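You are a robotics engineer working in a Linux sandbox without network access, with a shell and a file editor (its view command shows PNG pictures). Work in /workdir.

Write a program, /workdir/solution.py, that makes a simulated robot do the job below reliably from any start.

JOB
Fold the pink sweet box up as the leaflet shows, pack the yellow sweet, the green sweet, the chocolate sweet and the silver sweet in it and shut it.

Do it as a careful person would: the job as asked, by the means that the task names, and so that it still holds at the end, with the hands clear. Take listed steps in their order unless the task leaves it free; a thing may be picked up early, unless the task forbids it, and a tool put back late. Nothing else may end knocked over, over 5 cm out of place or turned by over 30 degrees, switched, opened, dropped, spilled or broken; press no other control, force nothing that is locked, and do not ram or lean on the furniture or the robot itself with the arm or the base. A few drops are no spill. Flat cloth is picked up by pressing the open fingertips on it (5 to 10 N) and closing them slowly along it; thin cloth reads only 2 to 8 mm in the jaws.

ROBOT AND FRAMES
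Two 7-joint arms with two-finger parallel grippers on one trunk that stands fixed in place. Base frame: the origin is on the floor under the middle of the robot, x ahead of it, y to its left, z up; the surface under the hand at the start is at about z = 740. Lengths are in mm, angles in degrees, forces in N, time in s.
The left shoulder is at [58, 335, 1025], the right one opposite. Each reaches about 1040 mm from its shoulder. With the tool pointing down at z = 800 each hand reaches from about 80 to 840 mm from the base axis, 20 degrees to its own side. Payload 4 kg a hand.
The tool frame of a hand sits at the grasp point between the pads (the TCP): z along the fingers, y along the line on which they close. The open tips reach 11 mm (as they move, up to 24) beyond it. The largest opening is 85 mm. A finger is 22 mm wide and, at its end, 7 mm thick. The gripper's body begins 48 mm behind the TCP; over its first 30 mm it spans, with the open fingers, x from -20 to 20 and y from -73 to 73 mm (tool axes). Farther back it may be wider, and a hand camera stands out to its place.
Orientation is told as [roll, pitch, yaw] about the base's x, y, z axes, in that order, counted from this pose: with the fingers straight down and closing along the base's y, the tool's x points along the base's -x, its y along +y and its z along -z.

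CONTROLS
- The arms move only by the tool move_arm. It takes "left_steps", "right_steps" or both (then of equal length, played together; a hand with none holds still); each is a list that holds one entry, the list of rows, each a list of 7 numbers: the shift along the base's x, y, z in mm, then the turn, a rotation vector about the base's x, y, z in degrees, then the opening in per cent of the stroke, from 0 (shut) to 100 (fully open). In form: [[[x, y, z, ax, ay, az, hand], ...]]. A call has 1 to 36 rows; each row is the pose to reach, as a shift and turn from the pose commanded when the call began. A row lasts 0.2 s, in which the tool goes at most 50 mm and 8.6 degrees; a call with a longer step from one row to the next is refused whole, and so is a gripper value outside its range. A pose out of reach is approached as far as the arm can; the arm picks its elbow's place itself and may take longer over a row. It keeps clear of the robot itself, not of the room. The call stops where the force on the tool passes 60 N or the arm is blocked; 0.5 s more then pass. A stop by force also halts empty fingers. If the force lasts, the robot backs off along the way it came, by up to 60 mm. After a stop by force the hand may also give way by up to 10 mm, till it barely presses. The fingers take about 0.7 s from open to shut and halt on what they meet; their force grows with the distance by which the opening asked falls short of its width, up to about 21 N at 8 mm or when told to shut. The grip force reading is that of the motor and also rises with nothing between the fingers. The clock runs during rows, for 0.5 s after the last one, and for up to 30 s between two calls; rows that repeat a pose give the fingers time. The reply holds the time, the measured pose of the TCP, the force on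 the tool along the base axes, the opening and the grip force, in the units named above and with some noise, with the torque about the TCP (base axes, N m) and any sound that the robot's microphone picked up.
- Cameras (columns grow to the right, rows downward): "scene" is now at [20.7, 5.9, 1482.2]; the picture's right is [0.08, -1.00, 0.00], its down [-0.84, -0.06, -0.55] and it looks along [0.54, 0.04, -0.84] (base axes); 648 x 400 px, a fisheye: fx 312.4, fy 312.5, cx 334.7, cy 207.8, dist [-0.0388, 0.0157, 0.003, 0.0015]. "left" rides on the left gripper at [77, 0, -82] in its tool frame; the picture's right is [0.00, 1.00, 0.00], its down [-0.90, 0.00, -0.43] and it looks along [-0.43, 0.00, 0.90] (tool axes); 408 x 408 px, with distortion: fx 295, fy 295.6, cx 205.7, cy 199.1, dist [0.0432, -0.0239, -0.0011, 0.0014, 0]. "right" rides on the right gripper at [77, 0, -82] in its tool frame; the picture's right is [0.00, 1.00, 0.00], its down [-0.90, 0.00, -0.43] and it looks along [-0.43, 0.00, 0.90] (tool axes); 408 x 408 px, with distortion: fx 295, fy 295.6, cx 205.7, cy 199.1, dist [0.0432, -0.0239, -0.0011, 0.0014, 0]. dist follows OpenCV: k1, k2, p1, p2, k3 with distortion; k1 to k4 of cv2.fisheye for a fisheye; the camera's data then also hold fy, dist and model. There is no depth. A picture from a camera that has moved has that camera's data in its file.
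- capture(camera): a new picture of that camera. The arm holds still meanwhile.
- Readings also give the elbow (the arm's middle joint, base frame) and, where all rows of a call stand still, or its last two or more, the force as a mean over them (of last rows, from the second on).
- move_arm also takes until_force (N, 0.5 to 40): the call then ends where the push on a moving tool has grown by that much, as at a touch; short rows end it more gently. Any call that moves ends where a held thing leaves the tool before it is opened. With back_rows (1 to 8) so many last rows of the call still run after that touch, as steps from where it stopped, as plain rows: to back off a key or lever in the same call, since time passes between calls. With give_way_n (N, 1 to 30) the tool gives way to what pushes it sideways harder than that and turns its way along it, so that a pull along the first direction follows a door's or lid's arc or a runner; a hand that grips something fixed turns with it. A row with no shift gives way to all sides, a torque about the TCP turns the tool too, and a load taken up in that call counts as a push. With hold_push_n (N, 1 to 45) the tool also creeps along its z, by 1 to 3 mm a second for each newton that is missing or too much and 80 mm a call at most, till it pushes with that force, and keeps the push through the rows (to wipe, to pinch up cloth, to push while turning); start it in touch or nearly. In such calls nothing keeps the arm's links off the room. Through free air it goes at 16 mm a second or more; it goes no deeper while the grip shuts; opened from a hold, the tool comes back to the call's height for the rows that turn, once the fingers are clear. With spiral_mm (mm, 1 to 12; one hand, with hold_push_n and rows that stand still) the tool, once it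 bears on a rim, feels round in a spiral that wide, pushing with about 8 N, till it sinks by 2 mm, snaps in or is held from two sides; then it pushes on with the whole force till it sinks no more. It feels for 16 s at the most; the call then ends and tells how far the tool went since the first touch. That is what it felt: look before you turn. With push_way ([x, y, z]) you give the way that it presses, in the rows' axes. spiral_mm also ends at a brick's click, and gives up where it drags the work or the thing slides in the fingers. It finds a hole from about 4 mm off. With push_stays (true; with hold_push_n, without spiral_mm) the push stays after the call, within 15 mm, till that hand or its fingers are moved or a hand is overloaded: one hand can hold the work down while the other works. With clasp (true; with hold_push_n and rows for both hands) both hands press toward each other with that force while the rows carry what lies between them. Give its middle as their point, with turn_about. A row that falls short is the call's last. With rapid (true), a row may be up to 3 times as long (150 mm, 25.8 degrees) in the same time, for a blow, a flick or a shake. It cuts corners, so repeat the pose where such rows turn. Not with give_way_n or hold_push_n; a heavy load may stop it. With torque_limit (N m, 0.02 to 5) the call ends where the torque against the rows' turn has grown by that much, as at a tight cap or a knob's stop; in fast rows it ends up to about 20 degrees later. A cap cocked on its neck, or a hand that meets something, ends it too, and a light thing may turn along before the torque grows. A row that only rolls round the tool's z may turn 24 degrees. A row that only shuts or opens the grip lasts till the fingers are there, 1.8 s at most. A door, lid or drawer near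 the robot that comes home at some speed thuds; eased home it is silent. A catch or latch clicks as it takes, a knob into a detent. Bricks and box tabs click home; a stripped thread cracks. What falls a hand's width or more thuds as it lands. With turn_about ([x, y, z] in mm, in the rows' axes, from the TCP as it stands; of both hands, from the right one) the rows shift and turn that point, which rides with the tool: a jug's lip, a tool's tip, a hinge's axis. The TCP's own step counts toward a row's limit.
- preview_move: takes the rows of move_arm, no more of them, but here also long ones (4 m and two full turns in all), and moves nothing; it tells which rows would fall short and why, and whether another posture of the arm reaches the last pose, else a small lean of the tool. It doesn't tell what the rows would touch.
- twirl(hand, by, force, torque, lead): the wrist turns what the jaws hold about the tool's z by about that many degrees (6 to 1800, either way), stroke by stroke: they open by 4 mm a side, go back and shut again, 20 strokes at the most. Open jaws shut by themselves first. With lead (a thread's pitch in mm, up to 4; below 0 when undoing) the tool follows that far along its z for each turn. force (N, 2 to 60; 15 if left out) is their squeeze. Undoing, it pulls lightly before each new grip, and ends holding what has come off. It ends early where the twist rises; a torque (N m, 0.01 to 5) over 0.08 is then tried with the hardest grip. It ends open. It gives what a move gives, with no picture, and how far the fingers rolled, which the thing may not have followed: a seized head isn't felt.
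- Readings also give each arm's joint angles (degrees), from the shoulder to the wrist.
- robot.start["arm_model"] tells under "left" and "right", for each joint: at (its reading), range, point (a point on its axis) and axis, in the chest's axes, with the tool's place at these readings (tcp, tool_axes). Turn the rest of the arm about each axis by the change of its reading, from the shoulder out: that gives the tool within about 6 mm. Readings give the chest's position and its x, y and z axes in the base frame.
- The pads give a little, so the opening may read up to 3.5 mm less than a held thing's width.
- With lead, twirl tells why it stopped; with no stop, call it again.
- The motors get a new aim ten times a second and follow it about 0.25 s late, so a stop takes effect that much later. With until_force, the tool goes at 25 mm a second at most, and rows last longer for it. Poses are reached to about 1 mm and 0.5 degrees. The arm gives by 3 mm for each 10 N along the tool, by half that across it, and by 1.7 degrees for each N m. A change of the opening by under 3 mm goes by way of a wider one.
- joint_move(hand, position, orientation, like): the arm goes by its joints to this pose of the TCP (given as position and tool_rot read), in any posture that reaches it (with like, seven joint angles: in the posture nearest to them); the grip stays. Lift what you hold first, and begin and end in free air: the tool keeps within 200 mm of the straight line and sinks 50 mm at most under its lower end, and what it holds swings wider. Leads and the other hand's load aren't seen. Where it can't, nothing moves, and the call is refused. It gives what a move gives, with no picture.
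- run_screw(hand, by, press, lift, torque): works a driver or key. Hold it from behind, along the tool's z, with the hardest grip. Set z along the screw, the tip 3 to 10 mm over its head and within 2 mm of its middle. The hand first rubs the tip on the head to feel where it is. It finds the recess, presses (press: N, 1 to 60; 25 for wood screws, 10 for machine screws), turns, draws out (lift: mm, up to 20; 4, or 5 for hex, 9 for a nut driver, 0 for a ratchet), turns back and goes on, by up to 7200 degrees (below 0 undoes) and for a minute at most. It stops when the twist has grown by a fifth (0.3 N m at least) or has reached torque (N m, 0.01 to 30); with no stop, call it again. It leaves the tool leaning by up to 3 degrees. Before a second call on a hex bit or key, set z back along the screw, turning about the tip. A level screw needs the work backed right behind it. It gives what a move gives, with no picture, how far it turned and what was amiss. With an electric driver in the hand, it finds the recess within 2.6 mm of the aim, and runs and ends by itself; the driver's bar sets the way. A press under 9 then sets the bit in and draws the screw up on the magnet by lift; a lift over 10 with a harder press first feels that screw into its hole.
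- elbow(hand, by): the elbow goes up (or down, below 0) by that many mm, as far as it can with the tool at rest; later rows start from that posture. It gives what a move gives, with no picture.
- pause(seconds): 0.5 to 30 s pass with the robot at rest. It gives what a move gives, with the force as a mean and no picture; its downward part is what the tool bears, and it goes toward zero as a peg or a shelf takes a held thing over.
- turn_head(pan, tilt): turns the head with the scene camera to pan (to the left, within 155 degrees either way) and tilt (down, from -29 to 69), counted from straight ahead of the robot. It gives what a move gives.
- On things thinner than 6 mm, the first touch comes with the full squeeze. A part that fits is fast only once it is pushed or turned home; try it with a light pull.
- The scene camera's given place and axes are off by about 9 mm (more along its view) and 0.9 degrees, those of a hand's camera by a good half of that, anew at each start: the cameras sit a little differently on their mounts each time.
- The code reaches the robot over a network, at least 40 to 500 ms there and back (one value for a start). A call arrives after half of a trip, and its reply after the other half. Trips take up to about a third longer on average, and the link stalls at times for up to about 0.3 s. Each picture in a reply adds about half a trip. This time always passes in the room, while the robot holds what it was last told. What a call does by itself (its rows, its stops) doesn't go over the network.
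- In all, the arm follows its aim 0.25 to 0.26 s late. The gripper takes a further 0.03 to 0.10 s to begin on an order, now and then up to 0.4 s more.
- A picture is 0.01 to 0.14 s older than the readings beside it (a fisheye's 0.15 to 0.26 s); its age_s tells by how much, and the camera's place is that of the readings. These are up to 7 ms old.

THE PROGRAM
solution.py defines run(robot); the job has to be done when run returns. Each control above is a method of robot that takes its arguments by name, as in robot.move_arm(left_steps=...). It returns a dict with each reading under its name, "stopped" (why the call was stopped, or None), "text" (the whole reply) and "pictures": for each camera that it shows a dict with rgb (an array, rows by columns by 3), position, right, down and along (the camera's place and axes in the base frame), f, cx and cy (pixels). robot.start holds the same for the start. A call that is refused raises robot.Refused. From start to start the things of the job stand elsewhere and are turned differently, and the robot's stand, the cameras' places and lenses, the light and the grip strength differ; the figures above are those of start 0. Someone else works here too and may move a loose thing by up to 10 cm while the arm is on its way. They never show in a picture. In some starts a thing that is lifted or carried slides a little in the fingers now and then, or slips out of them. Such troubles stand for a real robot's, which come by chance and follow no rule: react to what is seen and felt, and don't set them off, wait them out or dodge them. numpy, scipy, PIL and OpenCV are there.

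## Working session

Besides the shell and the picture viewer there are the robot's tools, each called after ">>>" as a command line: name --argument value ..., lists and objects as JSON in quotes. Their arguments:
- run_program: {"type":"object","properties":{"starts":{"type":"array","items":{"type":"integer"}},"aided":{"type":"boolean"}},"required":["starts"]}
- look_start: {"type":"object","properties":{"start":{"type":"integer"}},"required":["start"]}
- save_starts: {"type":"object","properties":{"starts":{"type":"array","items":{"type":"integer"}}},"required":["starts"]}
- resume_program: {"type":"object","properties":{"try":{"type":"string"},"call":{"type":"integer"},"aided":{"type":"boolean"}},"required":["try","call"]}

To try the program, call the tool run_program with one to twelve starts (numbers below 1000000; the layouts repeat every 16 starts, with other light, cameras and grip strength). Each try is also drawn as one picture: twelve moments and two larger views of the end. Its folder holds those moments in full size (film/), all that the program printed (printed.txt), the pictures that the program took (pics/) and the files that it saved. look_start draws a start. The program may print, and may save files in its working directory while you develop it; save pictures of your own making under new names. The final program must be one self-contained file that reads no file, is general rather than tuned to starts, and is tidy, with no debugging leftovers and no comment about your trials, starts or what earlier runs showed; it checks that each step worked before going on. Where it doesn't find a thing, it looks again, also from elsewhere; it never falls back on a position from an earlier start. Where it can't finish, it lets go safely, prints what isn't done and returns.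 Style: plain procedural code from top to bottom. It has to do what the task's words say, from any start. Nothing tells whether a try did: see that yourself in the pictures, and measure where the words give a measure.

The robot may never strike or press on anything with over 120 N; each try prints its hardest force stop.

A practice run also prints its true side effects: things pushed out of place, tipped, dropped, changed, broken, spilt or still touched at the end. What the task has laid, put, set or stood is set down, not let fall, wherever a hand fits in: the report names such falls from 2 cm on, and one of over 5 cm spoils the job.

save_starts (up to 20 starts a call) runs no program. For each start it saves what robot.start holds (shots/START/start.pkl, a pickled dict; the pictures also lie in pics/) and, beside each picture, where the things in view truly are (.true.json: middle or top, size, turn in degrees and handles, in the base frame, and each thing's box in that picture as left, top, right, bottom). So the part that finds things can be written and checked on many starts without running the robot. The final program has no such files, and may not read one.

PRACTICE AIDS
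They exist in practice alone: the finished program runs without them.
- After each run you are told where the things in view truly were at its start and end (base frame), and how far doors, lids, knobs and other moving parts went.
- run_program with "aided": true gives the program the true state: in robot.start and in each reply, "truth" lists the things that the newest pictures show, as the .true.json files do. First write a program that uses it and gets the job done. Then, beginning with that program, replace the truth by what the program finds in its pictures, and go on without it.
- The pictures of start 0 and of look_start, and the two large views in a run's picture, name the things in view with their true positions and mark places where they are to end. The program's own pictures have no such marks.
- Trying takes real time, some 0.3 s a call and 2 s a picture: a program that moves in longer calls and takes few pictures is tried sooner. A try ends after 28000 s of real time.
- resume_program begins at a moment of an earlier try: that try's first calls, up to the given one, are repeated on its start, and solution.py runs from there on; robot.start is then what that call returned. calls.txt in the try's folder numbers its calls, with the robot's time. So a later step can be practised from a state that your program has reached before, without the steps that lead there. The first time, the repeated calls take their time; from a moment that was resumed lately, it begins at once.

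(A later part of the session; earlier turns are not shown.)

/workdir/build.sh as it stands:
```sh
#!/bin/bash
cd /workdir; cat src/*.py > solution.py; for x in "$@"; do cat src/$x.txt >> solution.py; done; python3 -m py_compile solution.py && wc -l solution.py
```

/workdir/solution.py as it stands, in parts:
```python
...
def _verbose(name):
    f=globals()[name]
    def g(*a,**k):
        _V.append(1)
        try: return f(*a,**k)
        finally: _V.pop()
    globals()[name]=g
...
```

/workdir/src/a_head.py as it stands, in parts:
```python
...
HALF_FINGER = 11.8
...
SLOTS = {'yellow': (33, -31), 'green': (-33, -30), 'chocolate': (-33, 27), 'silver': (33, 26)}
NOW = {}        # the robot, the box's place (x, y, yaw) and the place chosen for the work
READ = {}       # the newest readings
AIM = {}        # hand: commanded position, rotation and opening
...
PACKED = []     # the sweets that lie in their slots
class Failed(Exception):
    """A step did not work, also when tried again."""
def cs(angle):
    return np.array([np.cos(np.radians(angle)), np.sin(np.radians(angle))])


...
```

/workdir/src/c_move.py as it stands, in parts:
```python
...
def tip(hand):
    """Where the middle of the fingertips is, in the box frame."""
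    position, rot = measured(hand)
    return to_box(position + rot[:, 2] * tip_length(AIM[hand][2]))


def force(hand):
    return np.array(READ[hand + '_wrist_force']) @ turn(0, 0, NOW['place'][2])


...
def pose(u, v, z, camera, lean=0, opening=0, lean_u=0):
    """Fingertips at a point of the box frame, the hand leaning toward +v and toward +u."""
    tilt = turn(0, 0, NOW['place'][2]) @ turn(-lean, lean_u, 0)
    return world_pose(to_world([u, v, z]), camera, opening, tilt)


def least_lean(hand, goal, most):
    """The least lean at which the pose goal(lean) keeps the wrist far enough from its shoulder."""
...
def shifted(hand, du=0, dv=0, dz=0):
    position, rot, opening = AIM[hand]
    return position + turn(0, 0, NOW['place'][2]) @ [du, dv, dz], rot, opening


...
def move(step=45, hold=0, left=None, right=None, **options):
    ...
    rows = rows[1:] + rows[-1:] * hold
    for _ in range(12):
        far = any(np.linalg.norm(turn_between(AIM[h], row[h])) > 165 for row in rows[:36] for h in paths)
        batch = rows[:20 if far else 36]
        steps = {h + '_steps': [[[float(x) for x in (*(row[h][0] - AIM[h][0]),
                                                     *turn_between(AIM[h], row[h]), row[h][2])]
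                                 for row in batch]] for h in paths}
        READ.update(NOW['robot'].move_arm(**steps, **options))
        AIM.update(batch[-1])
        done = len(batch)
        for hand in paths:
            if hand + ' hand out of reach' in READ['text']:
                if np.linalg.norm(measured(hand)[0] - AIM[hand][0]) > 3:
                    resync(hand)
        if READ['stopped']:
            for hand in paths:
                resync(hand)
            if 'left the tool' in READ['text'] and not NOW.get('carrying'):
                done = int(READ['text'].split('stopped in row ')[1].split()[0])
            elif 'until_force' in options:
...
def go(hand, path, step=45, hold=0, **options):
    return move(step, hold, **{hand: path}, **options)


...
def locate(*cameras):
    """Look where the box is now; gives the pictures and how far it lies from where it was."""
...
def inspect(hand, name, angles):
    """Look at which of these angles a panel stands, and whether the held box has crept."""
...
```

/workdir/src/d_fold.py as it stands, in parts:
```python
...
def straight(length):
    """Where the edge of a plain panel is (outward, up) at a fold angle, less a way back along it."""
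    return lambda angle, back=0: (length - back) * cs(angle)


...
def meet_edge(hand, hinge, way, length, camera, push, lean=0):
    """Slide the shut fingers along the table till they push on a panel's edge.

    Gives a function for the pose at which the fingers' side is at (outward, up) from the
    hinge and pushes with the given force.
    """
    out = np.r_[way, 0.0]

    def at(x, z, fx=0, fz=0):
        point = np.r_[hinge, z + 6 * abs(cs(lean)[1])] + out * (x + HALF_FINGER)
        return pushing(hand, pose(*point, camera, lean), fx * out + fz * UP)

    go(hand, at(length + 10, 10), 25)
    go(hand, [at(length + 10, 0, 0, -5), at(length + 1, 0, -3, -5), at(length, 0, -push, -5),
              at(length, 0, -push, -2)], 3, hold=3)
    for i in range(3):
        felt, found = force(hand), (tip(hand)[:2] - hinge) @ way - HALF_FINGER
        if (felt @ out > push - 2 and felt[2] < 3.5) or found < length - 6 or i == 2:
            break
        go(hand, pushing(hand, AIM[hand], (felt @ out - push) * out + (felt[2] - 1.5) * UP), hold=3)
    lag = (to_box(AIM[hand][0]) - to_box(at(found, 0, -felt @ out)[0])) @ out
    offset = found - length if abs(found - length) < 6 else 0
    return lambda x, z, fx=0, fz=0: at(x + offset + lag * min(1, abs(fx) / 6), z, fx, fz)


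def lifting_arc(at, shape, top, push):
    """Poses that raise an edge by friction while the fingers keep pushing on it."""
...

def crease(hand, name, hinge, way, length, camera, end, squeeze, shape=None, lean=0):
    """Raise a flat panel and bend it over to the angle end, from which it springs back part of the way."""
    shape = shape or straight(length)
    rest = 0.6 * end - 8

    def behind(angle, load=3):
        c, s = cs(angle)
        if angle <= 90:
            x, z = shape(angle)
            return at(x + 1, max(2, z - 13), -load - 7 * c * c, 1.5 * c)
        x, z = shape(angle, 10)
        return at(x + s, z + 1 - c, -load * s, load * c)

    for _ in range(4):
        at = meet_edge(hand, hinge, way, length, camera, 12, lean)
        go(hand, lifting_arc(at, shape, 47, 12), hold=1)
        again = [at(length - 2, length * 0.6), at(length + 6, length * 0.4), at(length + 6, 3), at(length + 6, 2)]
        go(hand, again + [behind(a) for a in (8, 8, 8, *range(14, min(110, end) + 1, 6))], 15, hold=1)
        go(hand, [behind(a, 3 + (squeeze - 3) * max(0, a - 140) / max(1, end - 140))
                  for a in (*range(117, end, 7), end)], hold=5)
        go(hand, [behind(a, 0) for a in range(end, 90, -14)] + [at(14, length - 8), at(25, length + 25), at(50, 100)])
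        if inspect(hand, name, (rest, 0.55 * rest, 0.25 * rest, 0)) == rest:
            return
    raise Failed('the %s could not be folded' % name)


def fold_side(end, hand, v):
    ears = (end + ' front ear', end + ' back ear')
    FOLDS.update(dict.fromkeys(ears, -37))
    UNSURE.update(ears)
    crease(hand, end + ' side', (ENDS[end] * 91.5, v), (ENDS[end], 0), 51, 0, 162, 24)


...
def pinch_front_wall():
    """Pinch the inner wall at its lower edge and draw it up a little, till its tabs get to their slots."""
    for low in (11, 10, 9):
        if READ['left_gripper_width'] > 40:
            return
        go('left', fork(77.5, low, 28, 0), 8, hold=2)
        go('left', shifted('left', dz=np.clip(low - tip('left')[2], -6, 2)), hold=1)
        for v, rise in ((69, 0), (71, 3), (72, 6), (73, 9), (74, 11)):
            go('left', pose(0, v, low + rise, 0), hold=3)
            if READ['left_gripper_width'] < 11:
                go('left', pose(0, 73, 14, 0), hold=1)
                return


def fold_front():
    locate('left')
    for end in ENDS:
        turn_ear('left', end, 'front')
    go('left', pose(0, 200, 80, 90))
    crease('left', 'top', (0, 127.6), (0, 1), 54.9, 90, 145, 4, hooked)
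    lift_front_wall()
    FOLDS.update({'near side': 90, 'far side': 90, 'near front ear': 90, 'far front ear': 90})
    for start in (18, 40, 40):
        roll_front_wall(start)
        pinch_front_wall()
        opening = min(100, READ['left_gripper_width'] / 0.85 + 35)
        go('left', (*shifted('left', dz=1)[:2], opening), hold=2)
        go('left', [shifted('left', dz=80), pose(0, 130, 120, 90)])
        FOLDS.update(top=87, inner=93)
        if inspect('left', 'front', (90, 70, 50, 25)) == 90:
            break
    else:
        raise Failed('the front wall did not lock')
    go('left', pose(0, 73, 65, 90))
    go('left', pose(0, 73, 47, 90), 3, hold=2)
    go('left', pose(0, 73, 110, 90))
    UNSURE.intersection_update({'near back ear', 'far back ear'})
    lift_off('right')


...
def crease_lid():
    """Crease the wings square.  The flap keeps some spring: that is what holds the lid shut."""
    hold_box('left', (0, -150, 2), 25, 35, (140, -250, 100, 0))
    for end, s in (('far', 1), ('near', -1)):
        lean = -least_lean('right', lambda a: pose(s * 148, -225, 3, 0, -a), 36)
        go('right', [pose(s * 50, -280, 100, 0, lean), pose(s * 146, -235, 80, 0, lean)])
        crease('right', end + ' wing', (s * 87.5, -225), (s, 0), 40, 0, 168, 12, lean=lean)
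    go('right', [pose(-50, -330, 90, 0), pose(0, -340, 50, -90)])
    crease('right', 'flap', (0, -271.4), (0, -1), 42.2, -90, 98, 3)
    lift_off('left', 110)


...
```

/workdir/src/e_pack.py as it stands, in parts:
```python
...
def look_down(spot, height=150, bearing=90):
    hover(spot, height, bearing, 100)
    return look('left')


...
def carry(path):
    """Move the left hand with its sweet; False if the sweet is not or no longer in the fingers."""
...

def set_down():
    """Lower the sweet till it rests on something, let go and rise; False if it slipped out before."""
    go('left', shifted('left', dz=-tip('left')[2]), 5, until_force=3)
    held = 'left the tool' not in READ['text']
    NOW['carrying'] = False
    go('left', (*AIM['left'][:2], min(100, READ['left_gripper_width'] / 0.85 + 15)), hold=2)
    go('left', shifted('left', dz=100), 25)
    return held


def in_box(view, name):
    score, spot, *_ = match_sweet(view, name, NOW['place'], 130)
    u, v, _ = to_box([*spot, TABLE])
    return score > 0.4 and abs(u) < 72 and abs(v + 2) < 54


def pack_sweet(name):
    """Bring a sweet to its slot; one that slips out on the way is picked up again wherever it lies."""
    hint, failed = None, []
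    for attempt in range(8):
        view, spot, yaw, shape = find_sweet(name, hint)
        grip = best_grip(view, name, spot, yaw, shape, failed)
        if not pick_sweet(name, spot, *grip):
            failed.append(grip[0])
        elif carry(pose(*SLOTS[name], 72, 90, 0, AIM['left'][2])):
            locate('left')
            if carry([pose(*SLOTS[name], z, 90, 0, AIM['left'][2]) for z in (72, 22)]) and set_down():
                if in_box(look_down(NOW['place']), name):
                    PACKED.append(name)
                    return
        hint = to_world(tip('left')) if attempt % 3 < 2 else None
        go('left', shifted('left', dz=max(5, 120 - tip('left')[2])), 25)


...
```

```bash
cd /workdir; python3 - <<'E'
def sub(p,a,b):
    s=open(p).read(); assert s.count(a)==1,(p,a,s.count(a)); open(p,'w').write(s.replace(a,b))
d='src/d_fold.py'
sub(d,'''    Gives a function for the pose at which the fingers' side is at (outward, up) from the
    hinge and pushes with the given force.
    """
    out = np.r_[way, 0.0]

    def at(x, z, fx=0, fz=0):
        point = np.r_[hinge, z + 6 * abs(cs(lean)[1])] + out * (x + HALF_FINGER)
''','''    Gives a function for the pose at which the fingers' side is at (outward, up) from the
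    hinge, shifted by dv along v, and pushes with the given force.
    """
    out = np.r_[way, 0.0]

    def at(x, z, fx=0, fz=0, dv=0):
        point = np.r_[hinge[0], hinge[1] + dv, z + 6 * abs(cs(lean)[1])] + out * (x + HALF_FINGER)
''')
sub(d,"return lambda x, z, fx=0, fz=0: at(x + offset + lag * min(1, abs(fx) / 6), z, fx, fz)",
      "return lambda x, z, fx=0, fz=0, dv=0: at(x + offset + lag * min(1, abs(fx) / 6), z, fx, fz, dv)")
s=open(d).read()
a=s.index("def crease(hand"); b=s.index("def fold_side(")
s=s[:a]+'''def crease(hand, name, hinge, way, length, camera, end, squeeze, shape=None, lean=0, push=12, dv=0):
    """Raise a flat panel and bend it over to the angle end, from which it springs back part of the way.

    A first stroke lifts the edge off the table; a second one, dv aside, gets behind the panel.
    """
    shape = shape or straight(length)
    rest = 0.6 * end - 8

    def behind(angle, load=3):
        c, s = cs(angle)
        if angle <= 90:
            x, z = shape(angle)
            return at(x + 1, max(2, z - 13), -load - 7 * c * c, 1.5 * c, dv)
        x, z = shape(angle, 10)
        return at(x + s, z + 1 - c, -load * s, load * c, dv)

    for harder in (0, 2, 3, 1, 3):
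        at = meet_edge(hand, hinge, way, length, camera, push + harder, lean)
        go(hand, lifting_arc(at, shape, 47, push + harder), hold=1)
        again = [at(length - 2, length * 0.6)] + [at(length + 6, z, dv=dv) for z in (length * 0.4, 3, 2)]
        go(hand, again + [behind(a) for a in (8, 8, 8, *range(14, min(110, end) + 1, 6))], 15, hold=1)
        go(hand, [behind(a, 3 + (squeeze - 3) * max(0, a - 140) / max(1, end - 140))
                  for a in (*range(117, end, 7), end)], hold=5)
        away = [at(x, z, dv=dv) for x, z in ((14, length - 8), (25, length + 25), (50, 100))]
        go(hand, [behind(a, 0) for a in range(end, 90, -14)] + away)
        if inspect(hand, name, (rest, 0.55 * rest, 0.25 * rest, 0)) == rest:
            return
    raise Failed('the %s could not be folded' % name)


'''+s[b:]
open(d,'w').write(s)
sub(d,"again = [at(length - 2, length * 0.6)] + [at(length + 6, z, dv=dv) for z in (length * 0.4, 3, 2)]",
      "again = [at(length - 2, length * 0.6), at(length + 6, length * 0.4)]\n        again += [at(length + 6, z, dv=dv) for z in (3, 2)]")
sub(d,'''        lean = -least_lean('right', lambda a: pose(s * 148, -225, 3, 0, -a), 36)
        go('right', [pose(s * 50, -280, 100, 0, lean), pose(s * 146, -235, 80, 0, lean)])
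        crease('right', end + ' wing', (s * 87.5, -225), (s, 0), 40, 0, 168, 12, lean=lean)
''','''        lean = -least_lean('right', lambda a: pose(s * 148, -195, 3, 0, -a), 36)
        go('right', [pose(s * 50, -280, 100, 0, lean), pose(s * 146, -235, 80, 0, lean)])
        crease('right', end + ' wing', (s * 87.5, -195), (s, 0), 40, 0, 168, 12, lean=lean, push=15, dv=-30)
''')
sub(d,'''    """Pinch the inner wall at its lower edge and draw it up a little, till its tabs get to their slots."""''',
'''    """Pinch the inner wall at its lower edge and draw it up a little, till its tabs are over their slots.

    Then ease the pinch and stroke the wall down, which sends the tabs home.
    """''')
sub(d,'''                go('left', pose(0, 73, 14, 0), hold=1)
''','''                go('left', pose(0, tip('left')[1] - 1, 5, 0, 0, 10), 3, hold=4)
''')
sub(d,'''    for start in (18, 40, 40):
''','''    NOW['clicked'] = False
    for start in (18, 40, 40, 40, 40):
''')
sub(d,'''        if inspect('left', 'front', (90, 70, 50, 25)) == 90:
            break
    else:
        raise Failed('the front wall did not lock')
    go('left', pose(0, 73, 65, 90))
    go('left', pose(0, 73, 47, 90), 3, hold=2)
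    go('left', pose(0, 73, 110, 90))
''','''        if inspect('left', 'front', (90, 70, 50, 25)) == 90:
            go('left', pose(0, 73, 65, 90))
            go('left', pose(0, 73, 47, 90), 3, hold=2)
            go('left', pose(0, 73, 110, 90))
            if NOW['clicked']:
                break
    else:
        raise Failed('the front wall did not lock')
''')
sub('src/c_move.py','''        AIM.update(batch[-1])
''','''        AIM.update(batch[-1])
        if 'click' in READ['text']:
            NOW['clicked'] = True
''')
e='src/e_pack.py'
s=open(e).read()
a=s.index("def set_down"); b=s.index("def in_box")
s=s[:a]+'''def lower():
    """Lower the sweet till it rests on something; False if it slipped out before."""
    go('left', shifted('left', dz=-tip('left')[2]), 5, until_force=3)
    return 'left the tool' not in READ['text']


def release():
    NOW['carrying'] = False
    go('left', (*AIM['left'][:2], min(100, READ['left_gripper_width'] / 0.85 + 15)), hold=2)
    go('left', shifted('left', dz=100), 25)


def place_sweet(name):
    """Set the held sweet down in its slot; False if it slipped out on the way."""
    def over_slot():
        return carry(pose(*SLOTS[name], 72, 90, 0, AIM['left'][2]))

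    for _ in range(3):
        if not over_slot():
            return False
        locate('left')
        if not (over_slot() and lower()):
            NOW['carrying'] = False
            return False
        if tip('left')[2] < 35:
            release()
            return True
    raise Failed('something is in the way of the %s sweet' % name)


'''+s[b:]
open(e,'w').write(s)
sub(e,'''        elif carry(pose(*SLOTS[name], 72, 90, 0, AIM['left'][2])):
            locate('left')
            if carry([pose(*SLOTS[name], z, 90, 0, AIM['left'][2]) for z in (72, 22)]) and set_down():
                if in_box(look_down(NOW['place']), name):
                    PACKED.append(name)
                    return
''','''        elif place_sweet(name) and in_box(look_down(NOW['place']), name):
            PACKED.append(name)
            return
''')
sub('src/z_run.py','''                set_down()
''','''                lower()
                release()
''')
E
cat > src/x4.txt <<'E'
_verbose('pinch_front_wall'); _verbose('roll_front_wall')
E
./build.sh debug x4
```

```text
1230 solution.py
```

>>> run_program --starts '[0,8,9,12,14]' --aided true

```text
start 0: the program ran to its end; ended at 618 s after 344 calls; force stops 0; side effects: none; picture: runs/079_start0/film.png
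truly, at the start (base frame, mm): pink sweet box middle [600.0, -114.0, 741.0], turned 172.0 degrees; yellow sweet middle [496.0, 189.0, 753.0], turned 150.0 degrees; pink sweet box inside top [600.0, -116.0, 743.0], turned 172.0 degrees; green sweet middle [431.0, 226.0, 753.0], turned 150.0 degrees; chocolate sweet middle [459.0, 125.0, 753.0], turned 150.0 degrees; silver sweet middle [395.0, 162.0, 752.0], turned 150.0 degrees; sweets tray middle [445.0, 175.0, 746.0], turned 150.0 degrees; pink sweet box right side middle [484.0, -97.0, 741.0], turned to 0.0 degrees (shut 90.0, open 0.0); pink sweet box right back ear middle [470.0, -197.0, 741.0], turned to 0.0 degrees (shut 90.0, open 0.0); pink sweet box right front ear middle [500.0, 5.0, 741.0], turned to -0.0 degrees (shut 90.0, open 0.0); pink sweet box back wall middle [585.0, -215.0, 741.0], turned to -0.0 degrees (shut 90.0, open 0.0); pink sweet box right lid wing middle [465.0, -299.0, 741.0], turned to 0.0 degrees (shut 90.0, open 0.0); pink sweet box front wall middle [615.0, -13.0, 741.0], turned to -0.0 degrees (shut 90.0, open 0.0); pink sweet box wall top middle [620.0, 16.0, 741.0], turned to -0.0 degrees (shut 90.0, open 0.0); pink sweet box lid middle [571.0, -311.0, 741.0], turned to 0.0 degrees (shut 90.0, open 0.0); pink sweet box inner wall middle [624.0, 44.0, 741.0], turned to -0.0 degrees (shut 90.0, open 0.0)
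truly, at the end (base frame, mm): pink sweet box wall top middle [493.0, -68.0, 793.0], turned to 90.0 degrees (shut 90.0, open 0.0); pink sweet box front wall middle [493.0, -65.0, 767.0], turned to 89.5 degrees (shut 90.0, open 0.0); pink sweet box inner wall middle [493.0, -71.0, 767.0], turned to 90.5 degrees (shut 90.0, open 0.0); pink sweet box lid flap middle [493.0, -76.0, 768.0], turned to 84.5 degrees (shut 90.0, open 0.0); pink sweet box lid middle [493.0, -149.0, 791.0], turned to 93.8 degrees (shut 90.0, open 0.0); pink sweet box right lid wing middle [406.0, -146.0, 771.0], turned to 89.7 degrees (shut 90.0, open 0.0); pink sweet box left lid wing middle [579.0, -146.0, 771.0], turned to 92.9 degrees (shut 90.0, open 0.0); pink sweet box right side middle [401.0, -141.0, 767.0], turned to 89.5 degrees (shut 90.0, open 0.0); pink sweet box left side middle [585.0, -142.0, 767.0], turned to 89.5 degrees (shut 90.0, open 0.0); pink sweet box back wall middle [493.0, -219.0, 767.0], turned to 87.6 degrees (shut 90.0, open 0.0); sweets tray middle [445.0, 175.0, 746.0], turned 150.0 degrees
truly, parts that move: pink sweet box right side turns from 90 (shut) to 0 (open) degrees: 0 at the start, 0 to 161.4 on the way, 89.5 at the end; pink sweet box right back ear turns from 90 (shut) to 0 (open) degrees: 0 at the start, -78.9 to 156.3 on the way, 89.4 at the end; pink sweet box right front ear turns from 90 (shut) to 0 (open) degrees: -0 at the start, -78.8 to 150.8 on the way, 89.6 at the end; pink sweet box back wall turns from 90 (shut) to 0 (open) degrees: -0 at the start, -0.2 to 90.5 on the way, 87.6 at the end; pink sweet box right lid wing turns from 90 (shut) to 0 (open) degrees: 0 at the start, 0 to 171.3 on the way, 89.7 at the end; pink sweet box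 front wall turns from 90 (shut) to 0 (open) degrees: -0 at the start, -0 to 90.5 on the way, 89.5 at the end; pink sweet box wall top turns from 90 (shut) to 0 (open) degrees: -0 at the start, -0 to 131.7 on the way, 90 at the end; pink sweet box lid turns from 90 (shut) to 0 (open) degrees: 0 at the start, -1.3 to 93.8 on the way, 93.8 at the end
The box is folded, packed and shut.

start 8: the program ran to its end; ended at 635 s after 354 calls; force stops 0; side effects: none; picture: runs/079_start8/film.png
truly, at the start (base frame, mm): pink sweet box middle [397.0, 12.0, 741.0], turned -163.0 degrees; yellow sweet middle [576.0, 314.0, 753.0], turned 146.0 degrees; pink sweet box inside top [398.0, 10.0, 743.0], turned -163.0 degrees; green sweet middle [514.0, 355.0, 753.0], turned 146.0 degrees; chocolate sweet middle [535.0, 253.0, 753.0], turned 146.0 degrees; silver sweet middle [473.0, 294.0, 752.0], turned 146.0 degrees; pink sweet box front wall middle [367.0, 109.0, 741.0], turned to -0.0 degrees (shut 90.0, open 0.0); pink sweet box right side middle [285.0, -23.0, 741.0], turned to 0.0 degrees (shut 90.0, open 0.0); pink sweet box back wall middle [427.0, -86.0, 741.0], turned to -0.0 degrees (shut 90.0, open 0.0); pink sweet box wall top middle [358.0, 137.0, 741.0], turned to -0.0 degrees (shut 90.0, open 0.0); pink sweet box right front ear middle [255.0, 75.0, 741.0], turned to -0.0 degrees (shut 90.0, open 0.0); pink sweet box left side middle [509.0, 46.0, 741.0], turned to 0.0 degrees (shut 90.0, open 0.0); pink sweet box inner wall middle [350.0, 164.0, 741.0], turned to -0.0 degrees (shut 90.0, open 0.0); pink sweet box right back ear middle [315.0, -120.0, 741.0], turned to 0.0 degrees (shut 90.0, open 0.0); pink sweet box left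 front ear middle [479.0, 144.0, 741.0], turned to -0.0 degrees (shut 90.0, open 0.0); pink sweet box left back ear middle [539.0, -51.0, 741.0], turned to 0.0 degrees (shut 90.0, open 0.0)
truly, at the end (base frame, mm): pink sweet box wall top middle [401.0, -92.0, 793.0], turned to 83.7 degrees (shut 90.0, open 0.0); pink sweet box front wall middle [401.0, -89.0, 767.0], turned to 89.5 degrees (shut 90.0, open 0.0); pink sweet box inner wall middle [401.0, -96.0, 768.0], turned to 96.8 degrees (shut 90.0, open 0.0); pink sweet box lid flap middle [402.0, -100.0, 766.0], turned to 83.9 degrees (shut 90.0, open 0.0); pink sweet box lid middle [402.0, -173.0, 790.0], turned to 94.4 degrees (shut 90.0, open 0.0); pink sweet box right side middle [310.0, -167.0, 767.0], turned to 89.6 degrees (shut 90.0, open 0.0); pink sweet box left lid wing middle [488.0, -170.0, 770.0], turned to 93.1 degrees (shut 90.0, open 0.0); pink sweet box left side middle [494.0, -165.0, 767.0], turned to 89.6 degrees (shut 90.0, open 0.0); pink sweet box back wall middle [403.0, -244.0, 767.0], turned to 87.7 degrees (shut 90.0, open 0.0); sweet box leaflet middle [723.0, -78.0, 873.0], turned -94.0 degrees; yellow baby t-shirt middle [362.0, -778.0, 771.0]; folded yellow baby t-shirt middle [570.0, -755.0, 770.0], turned -89.0 degrees; folded yellow baby t-shirt middle [578.0, -752.0, 750.0], turned -91.0 degrees; sweets tray middle [525.0, 304.0, 746.0], turned 146.0 degrees
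truly, parts that move: pink sweet box front wall turns from 90 (shut) to 0 (open) degrees: -0 at the start, -0 to 90.5 on the way, 89.5 at the end; pink sweet box right side turns from 90 (shut) to 0 (open) degrees: 0 at the start, 0 to 161.1 on the way, 89.6 at the end; pink sweet box back wall turns from 90 (shut) to 0 (open) degrees: -0 at the start, -0.2 to 90.5 on the way, 87.7 at the end; pink sweet box wall top turns from 90 (shut) to 0 (open) degrees: -0 at the start, -0 to 134.2 on the way, 83.7 at the end; pink sweet box right front ear turns from 90 (shut) to 0 (open) degrees: -0 at the start, -78.3 to 146.3 on the way, 89.6 at the end; pink sweet box left side turns from 90 (shut) to 0 (open) degrees: 0 at the start, 0 to 161.5 on the way, 89.6 at the end; pink sweet box inner wall turns from 90 (shut) to 0 (open) degrees: -0 at the start, -0 to 119.8 on the way, 96.8 at the end; pink sweet box right back ear turns from 90 (shut) to 0 (open) degrees: 0 at the start, -78.2 to 152.6 on the way, 89.7 at the end
The box is folded, packed and shut.

start 9: the program ran to its end; ended at 711 s after 347 calls; force stops 0; side effects: none; picture: runs/079_start9/film.png
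truly, at the start (base frame, mm): pink sweet box middle [350.0, -192.0, 741.0], turned -174.0 degrees; yellow sweet middle [457.0, 71.0, 753.0], turned 27.0 degrees; pink sweet box inside top [350.0, -194.0, 743.0], turned -174.0 degrees; green sweet middle [523.0, 105.0, 753.0], turned 27.0 degrees; chocolate sweet middle [423.0, 137.0, 753.0], turned 27.0 degrees; silver sweet middle [489.0, 171.0, 752.0], turned 27.0 degrees; pink sweet box left back ear middle [477.0, -282.0, 741.0], turned to 0.0 degrees (shut 90.0, open 0.0); pink sweet box left side middle [466.0, -180.0, 741.0], turned to 0.0 degrees (shut 90.0, open 0.0); sweet box leaflet middle [740.0, -198.0, 873.0], turned -83.0 degrees; pink sweet box left lid wing middle [477.0, -383.0, 741.0], turned to 0.0 degrees (shut 90.0, open 0.0); sweets tray middle [473.0, 121.0, 746.0], turned 27.0 degrees; pink sweet box back wall middle [361.0, -294.0, 741.0], turned to -0.0 degrees (shut 90.0, open 0.0); pink sweet box lid middle [371.0, -391.0, 741.0], turned to 0.0 degrees (shut 90.0, open 0.0); pink sweet box left front ear middle [456.0, -78.0, 741.0], turned to -0.0 degrees (shut 90.0, open 0.0); pink sweet box lid flap middle [380.0, -483.0, 741.0], turned to 0.0 degrees (shut 90.0, open 0.0); pink sweet box front wall middle [339.0, -91.0, 741.0], turned to -0.0 degrees (shut 90.0, open 0.0)
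truly, at the end (base frame, mm): pink sweet box middle [367.0, -211.0, 741.0], turned -180.0 degrees; pink sweet box wall top middle [367.0, -137.0, 792.0], turned to 91.5 degrees (shut 90.0, open 0.0); pink sweet box front wall middle [367.0, -134.0, 767.0], turned to 89.5 degrees (shut 90.0, open 0.0); pink sweet box inner wall middle [367.0, -141.0, 767.0], turned to 89.0 degrees (shut 90.0, open 0.0); pink sweet box lid flap middle [367.0, -145.0, 765.0], turned to 83.9 degrees (shut 90.0, open 0.0); pink sweet box lid middle [367.0, -218.0, 789.0], turned to 94.4 degrees (shut 90.0, open 0.0); pink sweet box right lid wing middle [280.0, -215.0, 770.0], turned to 89.6 degrees (shut 90.0, open 0.0); pink sweet box left lid wing middle [453.0, -215.0, 770.0], turned to 92.5 degrees (shut 90.0, open 0.0); pink sweet box right side middle [276.0, -211.0, 767.0], turned to 89.6 degrees (shut 90.0, open 0.0); pink sweet box left side middle [459.0, -211.0, 767.0], turned to 89.6 degrees (shut 90.0, open 0.0); pink sweet box back wall middle [367.0, -288.0, 767.0], turned to 88.1 degrees (shut 90.0, open 0.0); sweets tray middle [473.0, 121.0, 746.0], turned 27.0 degrees; sweet box leaflet middle [740.0, -198.0, 873.0], turned -83.0 degrees; folded yellow baby t-shirt middle [520.0, -855.0, 770.0], turned -89.0 degrees; folded yellow baby t-shirt middle [528.0, -852.0, 750.0], turned -91.0 degrees
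truly, parts that move: pink sweet box left back ear turns from 90 (shut) to 0 (open) degrees: 0 at the start, -78.9 to 152.7 on the way, 89.5 at the end; pink sweet box left side turns from 90 (shut) to 0 (open) degrees: 0 at the start, 0 to 161.5 on the way, 89.6 at the end; pink sweet box left lid wing turns from 90 (shut) to 0 (open) degrees: 0 at the start, 0 to 171.9 on the way, 92.5 at the end; pink sweet box back wall turns from 90 (shut) to 0 (open) degrees: -0 at the start, -0.2 to 90.5 on the way, 88.1 at the end; pink sweet box lid turns from 90 (shut) to 0 (open) degrees: 0 at the start, -0.3 to 94.4 on the way, 94.4 at the end; pink sweet box left front ear turns from 90 (shut) to 0 (open) degrees: -0 at the start, -78.9 to 146.8 on the way, 89.6 at the end; pink sweet box lid flap turns from 90 (shut) to 0 (open) degrees: 0 at the start, 0 to 97.6 on the way, 83.9 at the end; pink sweet box front wall turns from 90 (shut) to 0 (open) degrees: -0 at the start, -0 to 90.5 on the way, 89.5 at the end
The box is folded, packed and shut.

start 12: the program ran to its end; ended at 765 s after 352 calls; force stops 0; side effects: none; picture: runs/079_start12/film.png
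truly, at the start (base frame, mm): pink sweet box middle [471.0, -122.0, 741.0], turned -177.0 degrees; yellow sweet middle [637.0, 182.0, 753.0], turned 153.0 degrees; pink sweet box inside top [471.0, -124.0, 743.0], turned -177.0 degrees; green sweet middle [570.0, 215.0, 753.0], turned 153.0 degrees; chocolate sweet middle [603.0, 116.0, 753.0], turned 153.0 degrees; silver sweet middle [537.0, 149.0, 752.0], turned 153.0 degrees; pink sweet box back wall middle [476.0, -224.0, 741.0], turned to -0.0 degrees (shut 90.0, open 0.0); sweets tray middle [587.0, 165.0, 746.0], turned 153.0 degrees; pink sweet box left back ear middle [592.0, -218.0, 741.0], turned to 0.0 degrees (shut 90.0, open 0.0); pink sweet box lid middle [480.0, -321.0, 741.0], turned to 0.0 degrees (shut 90.0, open 0.0); pink sweet box left side middle [588.0, -117.0, 741.0], turned to 0.0 degrees (shut 90.0, open 0.0); pink sweet box left lid wing middle [587.0, -319.0, 741.0], turned to 0.0 degrees (shut 90.0, open 0.0); pink sweet box right back ear middle [359.0, -229.0, 741.0], turned to 0.0 degrees (shut 90.0, open 0.0); pink sweet box right side middle [354.0, -127.0, 741.0], turned to 0.0 degrees (shut 90.0, open 0.0); pink sweet box right lid wing middle [374.0, -329.0, 741.0], turned to 0.0 degrees (shut 90.0, open 0.0); pink sweet box inner wall middle [463.0, 37.0, 741.0], turned to -0.0 degrees (shut 90.0, open 0.0)
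truly, at the end (base frame, mm): pink sweet box wall top middle [454.0, -55.0, 793.0], turned to 88.9 degrees (shut 90.0, open 0.0); pink sweet box front wall middle [454.0, -52.0, 767.0], turned to 89.4 degrees (shut 90.0, open 0.0); pink sweet box inner wall middle [454.0, -59.0, 768.0], turned to 90.4 degrees (shut 90.0, open 0.0); pink sweet box lid flap middle [454.0, -63.0, 766.0], turned to 85.5 degrees (shut 90.0, open 0.0); pink sweet box lid middle [454.0, -136.0, 790.0], turned to 94.3 degrees (shut 90.0, open 0.0); pink sweet box right lid wing middle [367.0, -133.0, 770.0], turned to 89.6 degrees (shut 90.0, open 0.0); pink sweet box left lid wing middle [540.0, -133.0, 770.0], turned to 94.2 degrees (shut 90.0, open 0.0); pink sweet box right side middle [362.0, -129.0, 767.0], turned to 89.6 degrees (shut 90.0, open 0.0); pink sweet box left side middle [546.0, -129.0, 767.0], turned to 89.6 degrees (shut 90.0, open 0.0); pink sweet box back wall middle [454.0, -206.0, 767.0], turned to 87.8 degrees (shut 90.0, open 0.0); sweets tray middle [587.0, 165.0, 746.0], turned 153.0 degrees; sweet box leaflet middle [825.0, -215.0, 873.0], turned -76.0 degrees
truly, parts that move: pink sweet box back wall turns from 90 (shut) to 0 (open) degrees: -0 at the start, -0.2 to 90.5 on the way, 87.8 at the end; pink sweet box left back ear turns from 90 (shut) to 0 (open) degrees: 0 at the start, -78.8 to 154.9 on the way, 89.7 at the end; pink sweet box lid turns from 90 (shut) to 0 (open) degrees: 0 at the start, -1.7 to 94.3 on the way, 94.3 at the end; pink sweet box left side turns from 90 (shut) to 0 (open) degrees: 0 at the start, 0 to 161.6 on the way, 89.6 at the end; pink sweet box left lid wing turns from 90 (shut) to 0 (open) degrees: 0 at the start, 0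 to 172 on the way, 94.2 at the end; pink sweet box right back ear turns from 90 (shut) to 0 (open) degrees: 0 at the start, -78.8 to 157.8 on the way, 89.5 at the end; pink sweet box right side turns from 90 (shut) to 0 (open) degrees: 0 at the start, 0 to 161.6 on the way, 89.6 at the end; pink sweet box right lid wing turns from 90 (shut) to 0 (open) degrees: 0 at the start, 0 to 172 on the way, 89.6 at the end
The box is folded, packed and shut.

start 14: the program ran to its end; ended at 605 s after 340 calls; force stops 0; side effects: none; picture: runs/079_start14/film.png
truly, at the start (base frame, mm): pink sweet box middle [447.0, -134.0, 741.0], turned 142.0 degrees; yellow sweet middle [468.0, 250.0, 753.0], turned 100.0 degrees; pink sweet box inside top [446.0, -136.0, 743.0], turned 142.0 degrees; green sweet middle [455.0, 323.0, 753.0], turned 100.0 degrees; chocolate sweet middle [395.0, 237.0, 753.0], turned 100.0 degrees; silver sweet middle [382.0, 310.0, 752.0], turned 100.0 degrees; pink sweet box left side middle [539.0, -206.0, 741.0], turned to -0.0 degrees (shut 90.0, open 0.0); pink sweet box left front ear middle [602.0, -125.0, 741.0], turned to -0.0 degrees (shut 90.0, open 0.0); pink sweet box front wall middle [509.0, -53.0, 741.0], turned to -0.0 degrees (shut 90.0, open 0.0); pink sweet box wall top middle [527.0, -30.0, 741.0], turned to -0.0 degrees (shut 90.0, open 0.0); pink sweet box inner wall middle [544.0, -8.0, 741.0], turned to -0.0 degrees (shut 90.0, open 0.0); sweets tray middle [425.0, 280.0, 746.0], turned 100.0 degrees; pink sweet box left back ear middle [477.0, -286.0, 741.0], turned to 0.0 degrees (shut 90.0, open 0.0); pink sweet box back wall middle [384.0, -216.0, 741.0], turned to -0.0 degrees (shut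 90.0, open 0.0); sweet box leaflet middle [782.0, -148.0, 873.0], turned -77.0 degrees; pink sweet box right side middle [354.0, -63.0, 741.0], turned to 0.0 degrees (shut 90.0, open 0.0)
truly, at the end (base frame, mm): pink sweet box wall top middle [452.0, -66.0, 793.0], turned to 89.2 degrees (shut 90.0, open 0.0); pink sweet box front wall middle [452.0, -63.0, 767.0], turned to 89.5 degrees (shut 90.0, open 0.0); pink sweet box inner wall middle [452.0, -70.0, 767.0], turned to 91.3 degrees (shut 90.0, open 0.0); pink sweet box lid flap middle [452.0, -74.0, 765.0], turned to 83.6 degrees (shut 90.0, open 0.0); pink sweet box lid middle [452.0, -147.0, 789.0], turned to 94.7 degrees (shut 90.0, open 0.0); pink sweet box left lid wing middle [538.0, -145.0, 770.0], turned to 93.3 degrees (shut 90.0, open 0.0); pink sweet box right lid wing middle [365.0, -144.0, 770.0], turned to 89.7 degrees (shut 90.0, open 0.0); pink sweet box right side middle [360.0, -139.0, 767.0], turned to 89.6 degrees (shut 90.0, open 0.0); pink sweet box left side middle [544.0, -140.0, 767.0], turned to 89.6 degrees (shut 90.0, open 0.0); pink sweet box back wall middle [452.0, -217.0, 767.0], turned to 87.7 degrees (shut 90.0, open 0.0); sweets tray middle [425.0, 280.0, 746.0], turned 100.0 degrees; sweet box leaflet middle [782.0, -148.0, 873.0], turned -77.0 degrees
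truly, parts that move: pink sweet box left side turns from 90 (shut) to 0 (open) degrees: -0 at the start, -0 to 161.5 on the way, 89.6 at the end; pink sweet box left front ear turns from 90 (shut) to 0 (open) degrees: -0 at the start, -78.8 to 147.3 on the way, 89.6 at the end; pink sweet box front wall turns from 90 (shut) to 0 (open) degrees: -0 at the start, -0 to 90.5 on the way, 89.5 at the end; pink sweet box wall top turns from 90 (shut) to 0 (open) degrees: -0 at the start, -0 to 133.3 on the way, 89.2 at the end; pink sweet box inner wall turns from 90 (shut) to 0 (open) degrees: -0 at the start, -0 to 108.7 on the way, 91.3 at the end; pink sweet box left back ear turns from 90 (shut) to 0 (open) degrees: 0 at the start, -78.9 to 152.8 on the way, 89.5 at the end; pink sweet box back wall turns from 90 (shut) to 0 (open) degrees: -0 at the start, -0.2 to 90.5 on the way, 87.7 at the end; pink sweet box right side turns from 90 (shut) to 0 (open) degrees: 0 at the start, 0 to 161.4 on the way, 89.6 at the end
The box is folded, packed and shut.
```

```bash
cd /workdir
tmp/s.sh 079 0 8 9 12 14 | sed -E 's/ (fw|lfe|rfe|ls|rs)=(89|90)//g'; grep -h "edge (.*87.5" runs/079_start*/log.txt | tr -s ' '
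```

```text
--- 0
 46 survey [ 600.5 -113.6 -8.6] err [ 0.5 0.4 -0.6] home [ 490. -150. 0.] 
 548 lid (18, 12, (0.05542758422113447)) iw=94 llw=94 lf=52 rlw=90 wt=85 [0.1 2.3 0.5]
 612 lid (88, 94, (0.06578084816701124)) bw=88 iw=90 llw=93 l=94 lf=84 rlw=90 wt=90 [0.6 1.7 0.1]
 612 END bw=88 iw=90 llw=93 l=94 lf=84 rlw=90 wt=90 [0.6 1.7 0.1]
elbow 347.1
--- 8
 39 survey [396.5 12.1 17.3] err [-0.5 0.1 0.3] home [ 400. -170. 0.] 
 209 inspect front 50 [0.266, 0.232, 0.103, 0.118] err [-2.5 1.9 0.9] fw=45 iw=60 lbe=-38 ls=85 rbe=-38 rfe=81 rs=84 wt=41
 450 picked green False (-30.0, 34, 15) w 48.8 f 0.1 l tip [122. 520.5 29.4] F [ 1. -0.5 -0.8] (([521., 317., 753.]), 147.0, 0)
 473 picked green True (57.0, 46, 15) w 46.2 f 38.8 l tip [128.2 483.7 69. ] F [ 0.7 -0.4 0.1] (([520., 318., 817.]), 148.0, 0)
 566 lid (18, 12, (0.04675804769137858)) iw=98 llw=94 l=-2 lf=53 rlw=90 wt=81 [0.5 2.1 0.7]
 628 lid (88, 94, (0.05729247278543053)) bw=88 iw=97 llw=93 l=94 lf=84 wt=84 [0.5 1.9 0.7]
 628 END bw=88 iw=97 llw=93 l=94 lf=84 wt=84 [0.5 1.9 0.7]
elbow 368.2
--- 9
 46 survey [ 349.8 -191.8 6. ] err [-0.2 0.2 -0. ] home [ 365. -210. 0.] 
 366 inspect near wing 0 [0.266, 0.051, 0.017, 0.009] err [-0.6 1. -0. ] iw=91 lbe=80 llw=93 rbe=82 rs=91 wt=88
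 633 lid (18, 12, (0.048112325683435396)) iw=92 llw=93 lf=52 rlw=90 wt=88 [0.3 1.8 0.5]
 702 lid (88, 94, (0.0560368164591229)) bw=88 iw=89 llw=92 l=94 lf=84 rlw=90 wt=92 [1. 2.8 1.4]
 702 END bw=88 iw=89 llw=92 l=94 lf=84 rlw=90 wt=92 [1. 2.8 1.4]
elbow 285.9
--- 12
 50 survey [ 470.6 -121.4 2.5] err [-0.4 0.6 -0.5] home [ 455. -140. 0.] 
 255 inspect front 50 [0.293, 0.257, 0.12, 0.163] err [-2.3 1.3 0.3] fw=45 iw=15 lbe=-39 ls=86 rbe=-39 rfe=84 rs=87 wt=73
 569 locate 256 ('left',) moved 8.4 err [ 3.9 3.2 -1.3] mis [0.05, 0.02]
 676 lid (24, 4, (0.06066775244299674)) iw=91 llw=95 l=-2 lf=55 rlw=90 wt=88 [0.7 2.8 0.3]
 755 lid (88, 90, (0.06091164770567816)) bw=88 iw=90 llw=94 l=94 lf=86 rlw=90 wt=89 [0.6 2.8 0.9]
 755 END bw=88 iw=90 llw=94 l=94 lf=86 rlw=90 wt=89 [0.6 2.8 0.9]
elbow 344.0
--- 14
 37 survey [ 447.8 -133.7 -37.6] err [0.8 0.3 0.4] home [ 450. -145. 0.] 
 530 lid (24, 4, (0.041943123677978054)) iw=94 llw=94 lf=52 rlw=90 wt=85 [0.6 2.5 0.4]
 597 lid (88, 90, (0.05206302366022027)) bw=88 iw=91 llw=93 l=95 lf=84 rlw=90 wt=89 [1.2 2.5 0.1]
 597 END bw=88 iw=91 llw=93 l=95 lf=84 rlw=90 wt=89 [1.2 2.5 0.1]
elbow 330.5
 301 edge (87.5, -195) off -0.8 r tip [ 138.5 -196.7 0.2] F [14.9 -1.1 2. ]
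 327 edge (-87.5, -195) off -0.3 r tip [-139. -197.7 0.2] F [-13.7 -3.3 0.2]
 373 edge (87.5, -195) off 1.2 r tip [ 140.5 -191.3 0. ] F [13.7 0.6 1.8]
 404 edge (-87.5, -195) off -1.4 r tip [-137.9 -193.5 1.6] F [-14.9 -1.6 3.5]
 283 edge (87.5, -195) off 0.1 r tip [ 139.4 -195.9 0.3] F [14.2 -2. 0.2]
 308 edge (-87.5, -195) off -1.2 r tip [-138.1 -195.9 1.7] F [-13.2 -1.4 0.8]
 294 edge (87.5, -195) off 0.7 r tip [ 140. -195.2 0.1] F [15.4 -0.1 2.7]
 320 edge (-87.5, -195) off -2.4 r tip [-136.9 -197.2 2.4] F [-12.9 -0.3 0.5]
 319 edge (87.5, -195) off -0.9 r tip [ 138.4 -194.7 0.4] F [14.5 -1.2 -0.1]
 349 edge (-87.5, -195) off -1.5 r tip [-137.8 -197.8 3.6] F [-12.2 0.1 1.2]
 376 edge (-87.5, -195) off -1.6 r tip [-137.7 -197.5 3.3] F [-13.8 -0.8 0.8]
```

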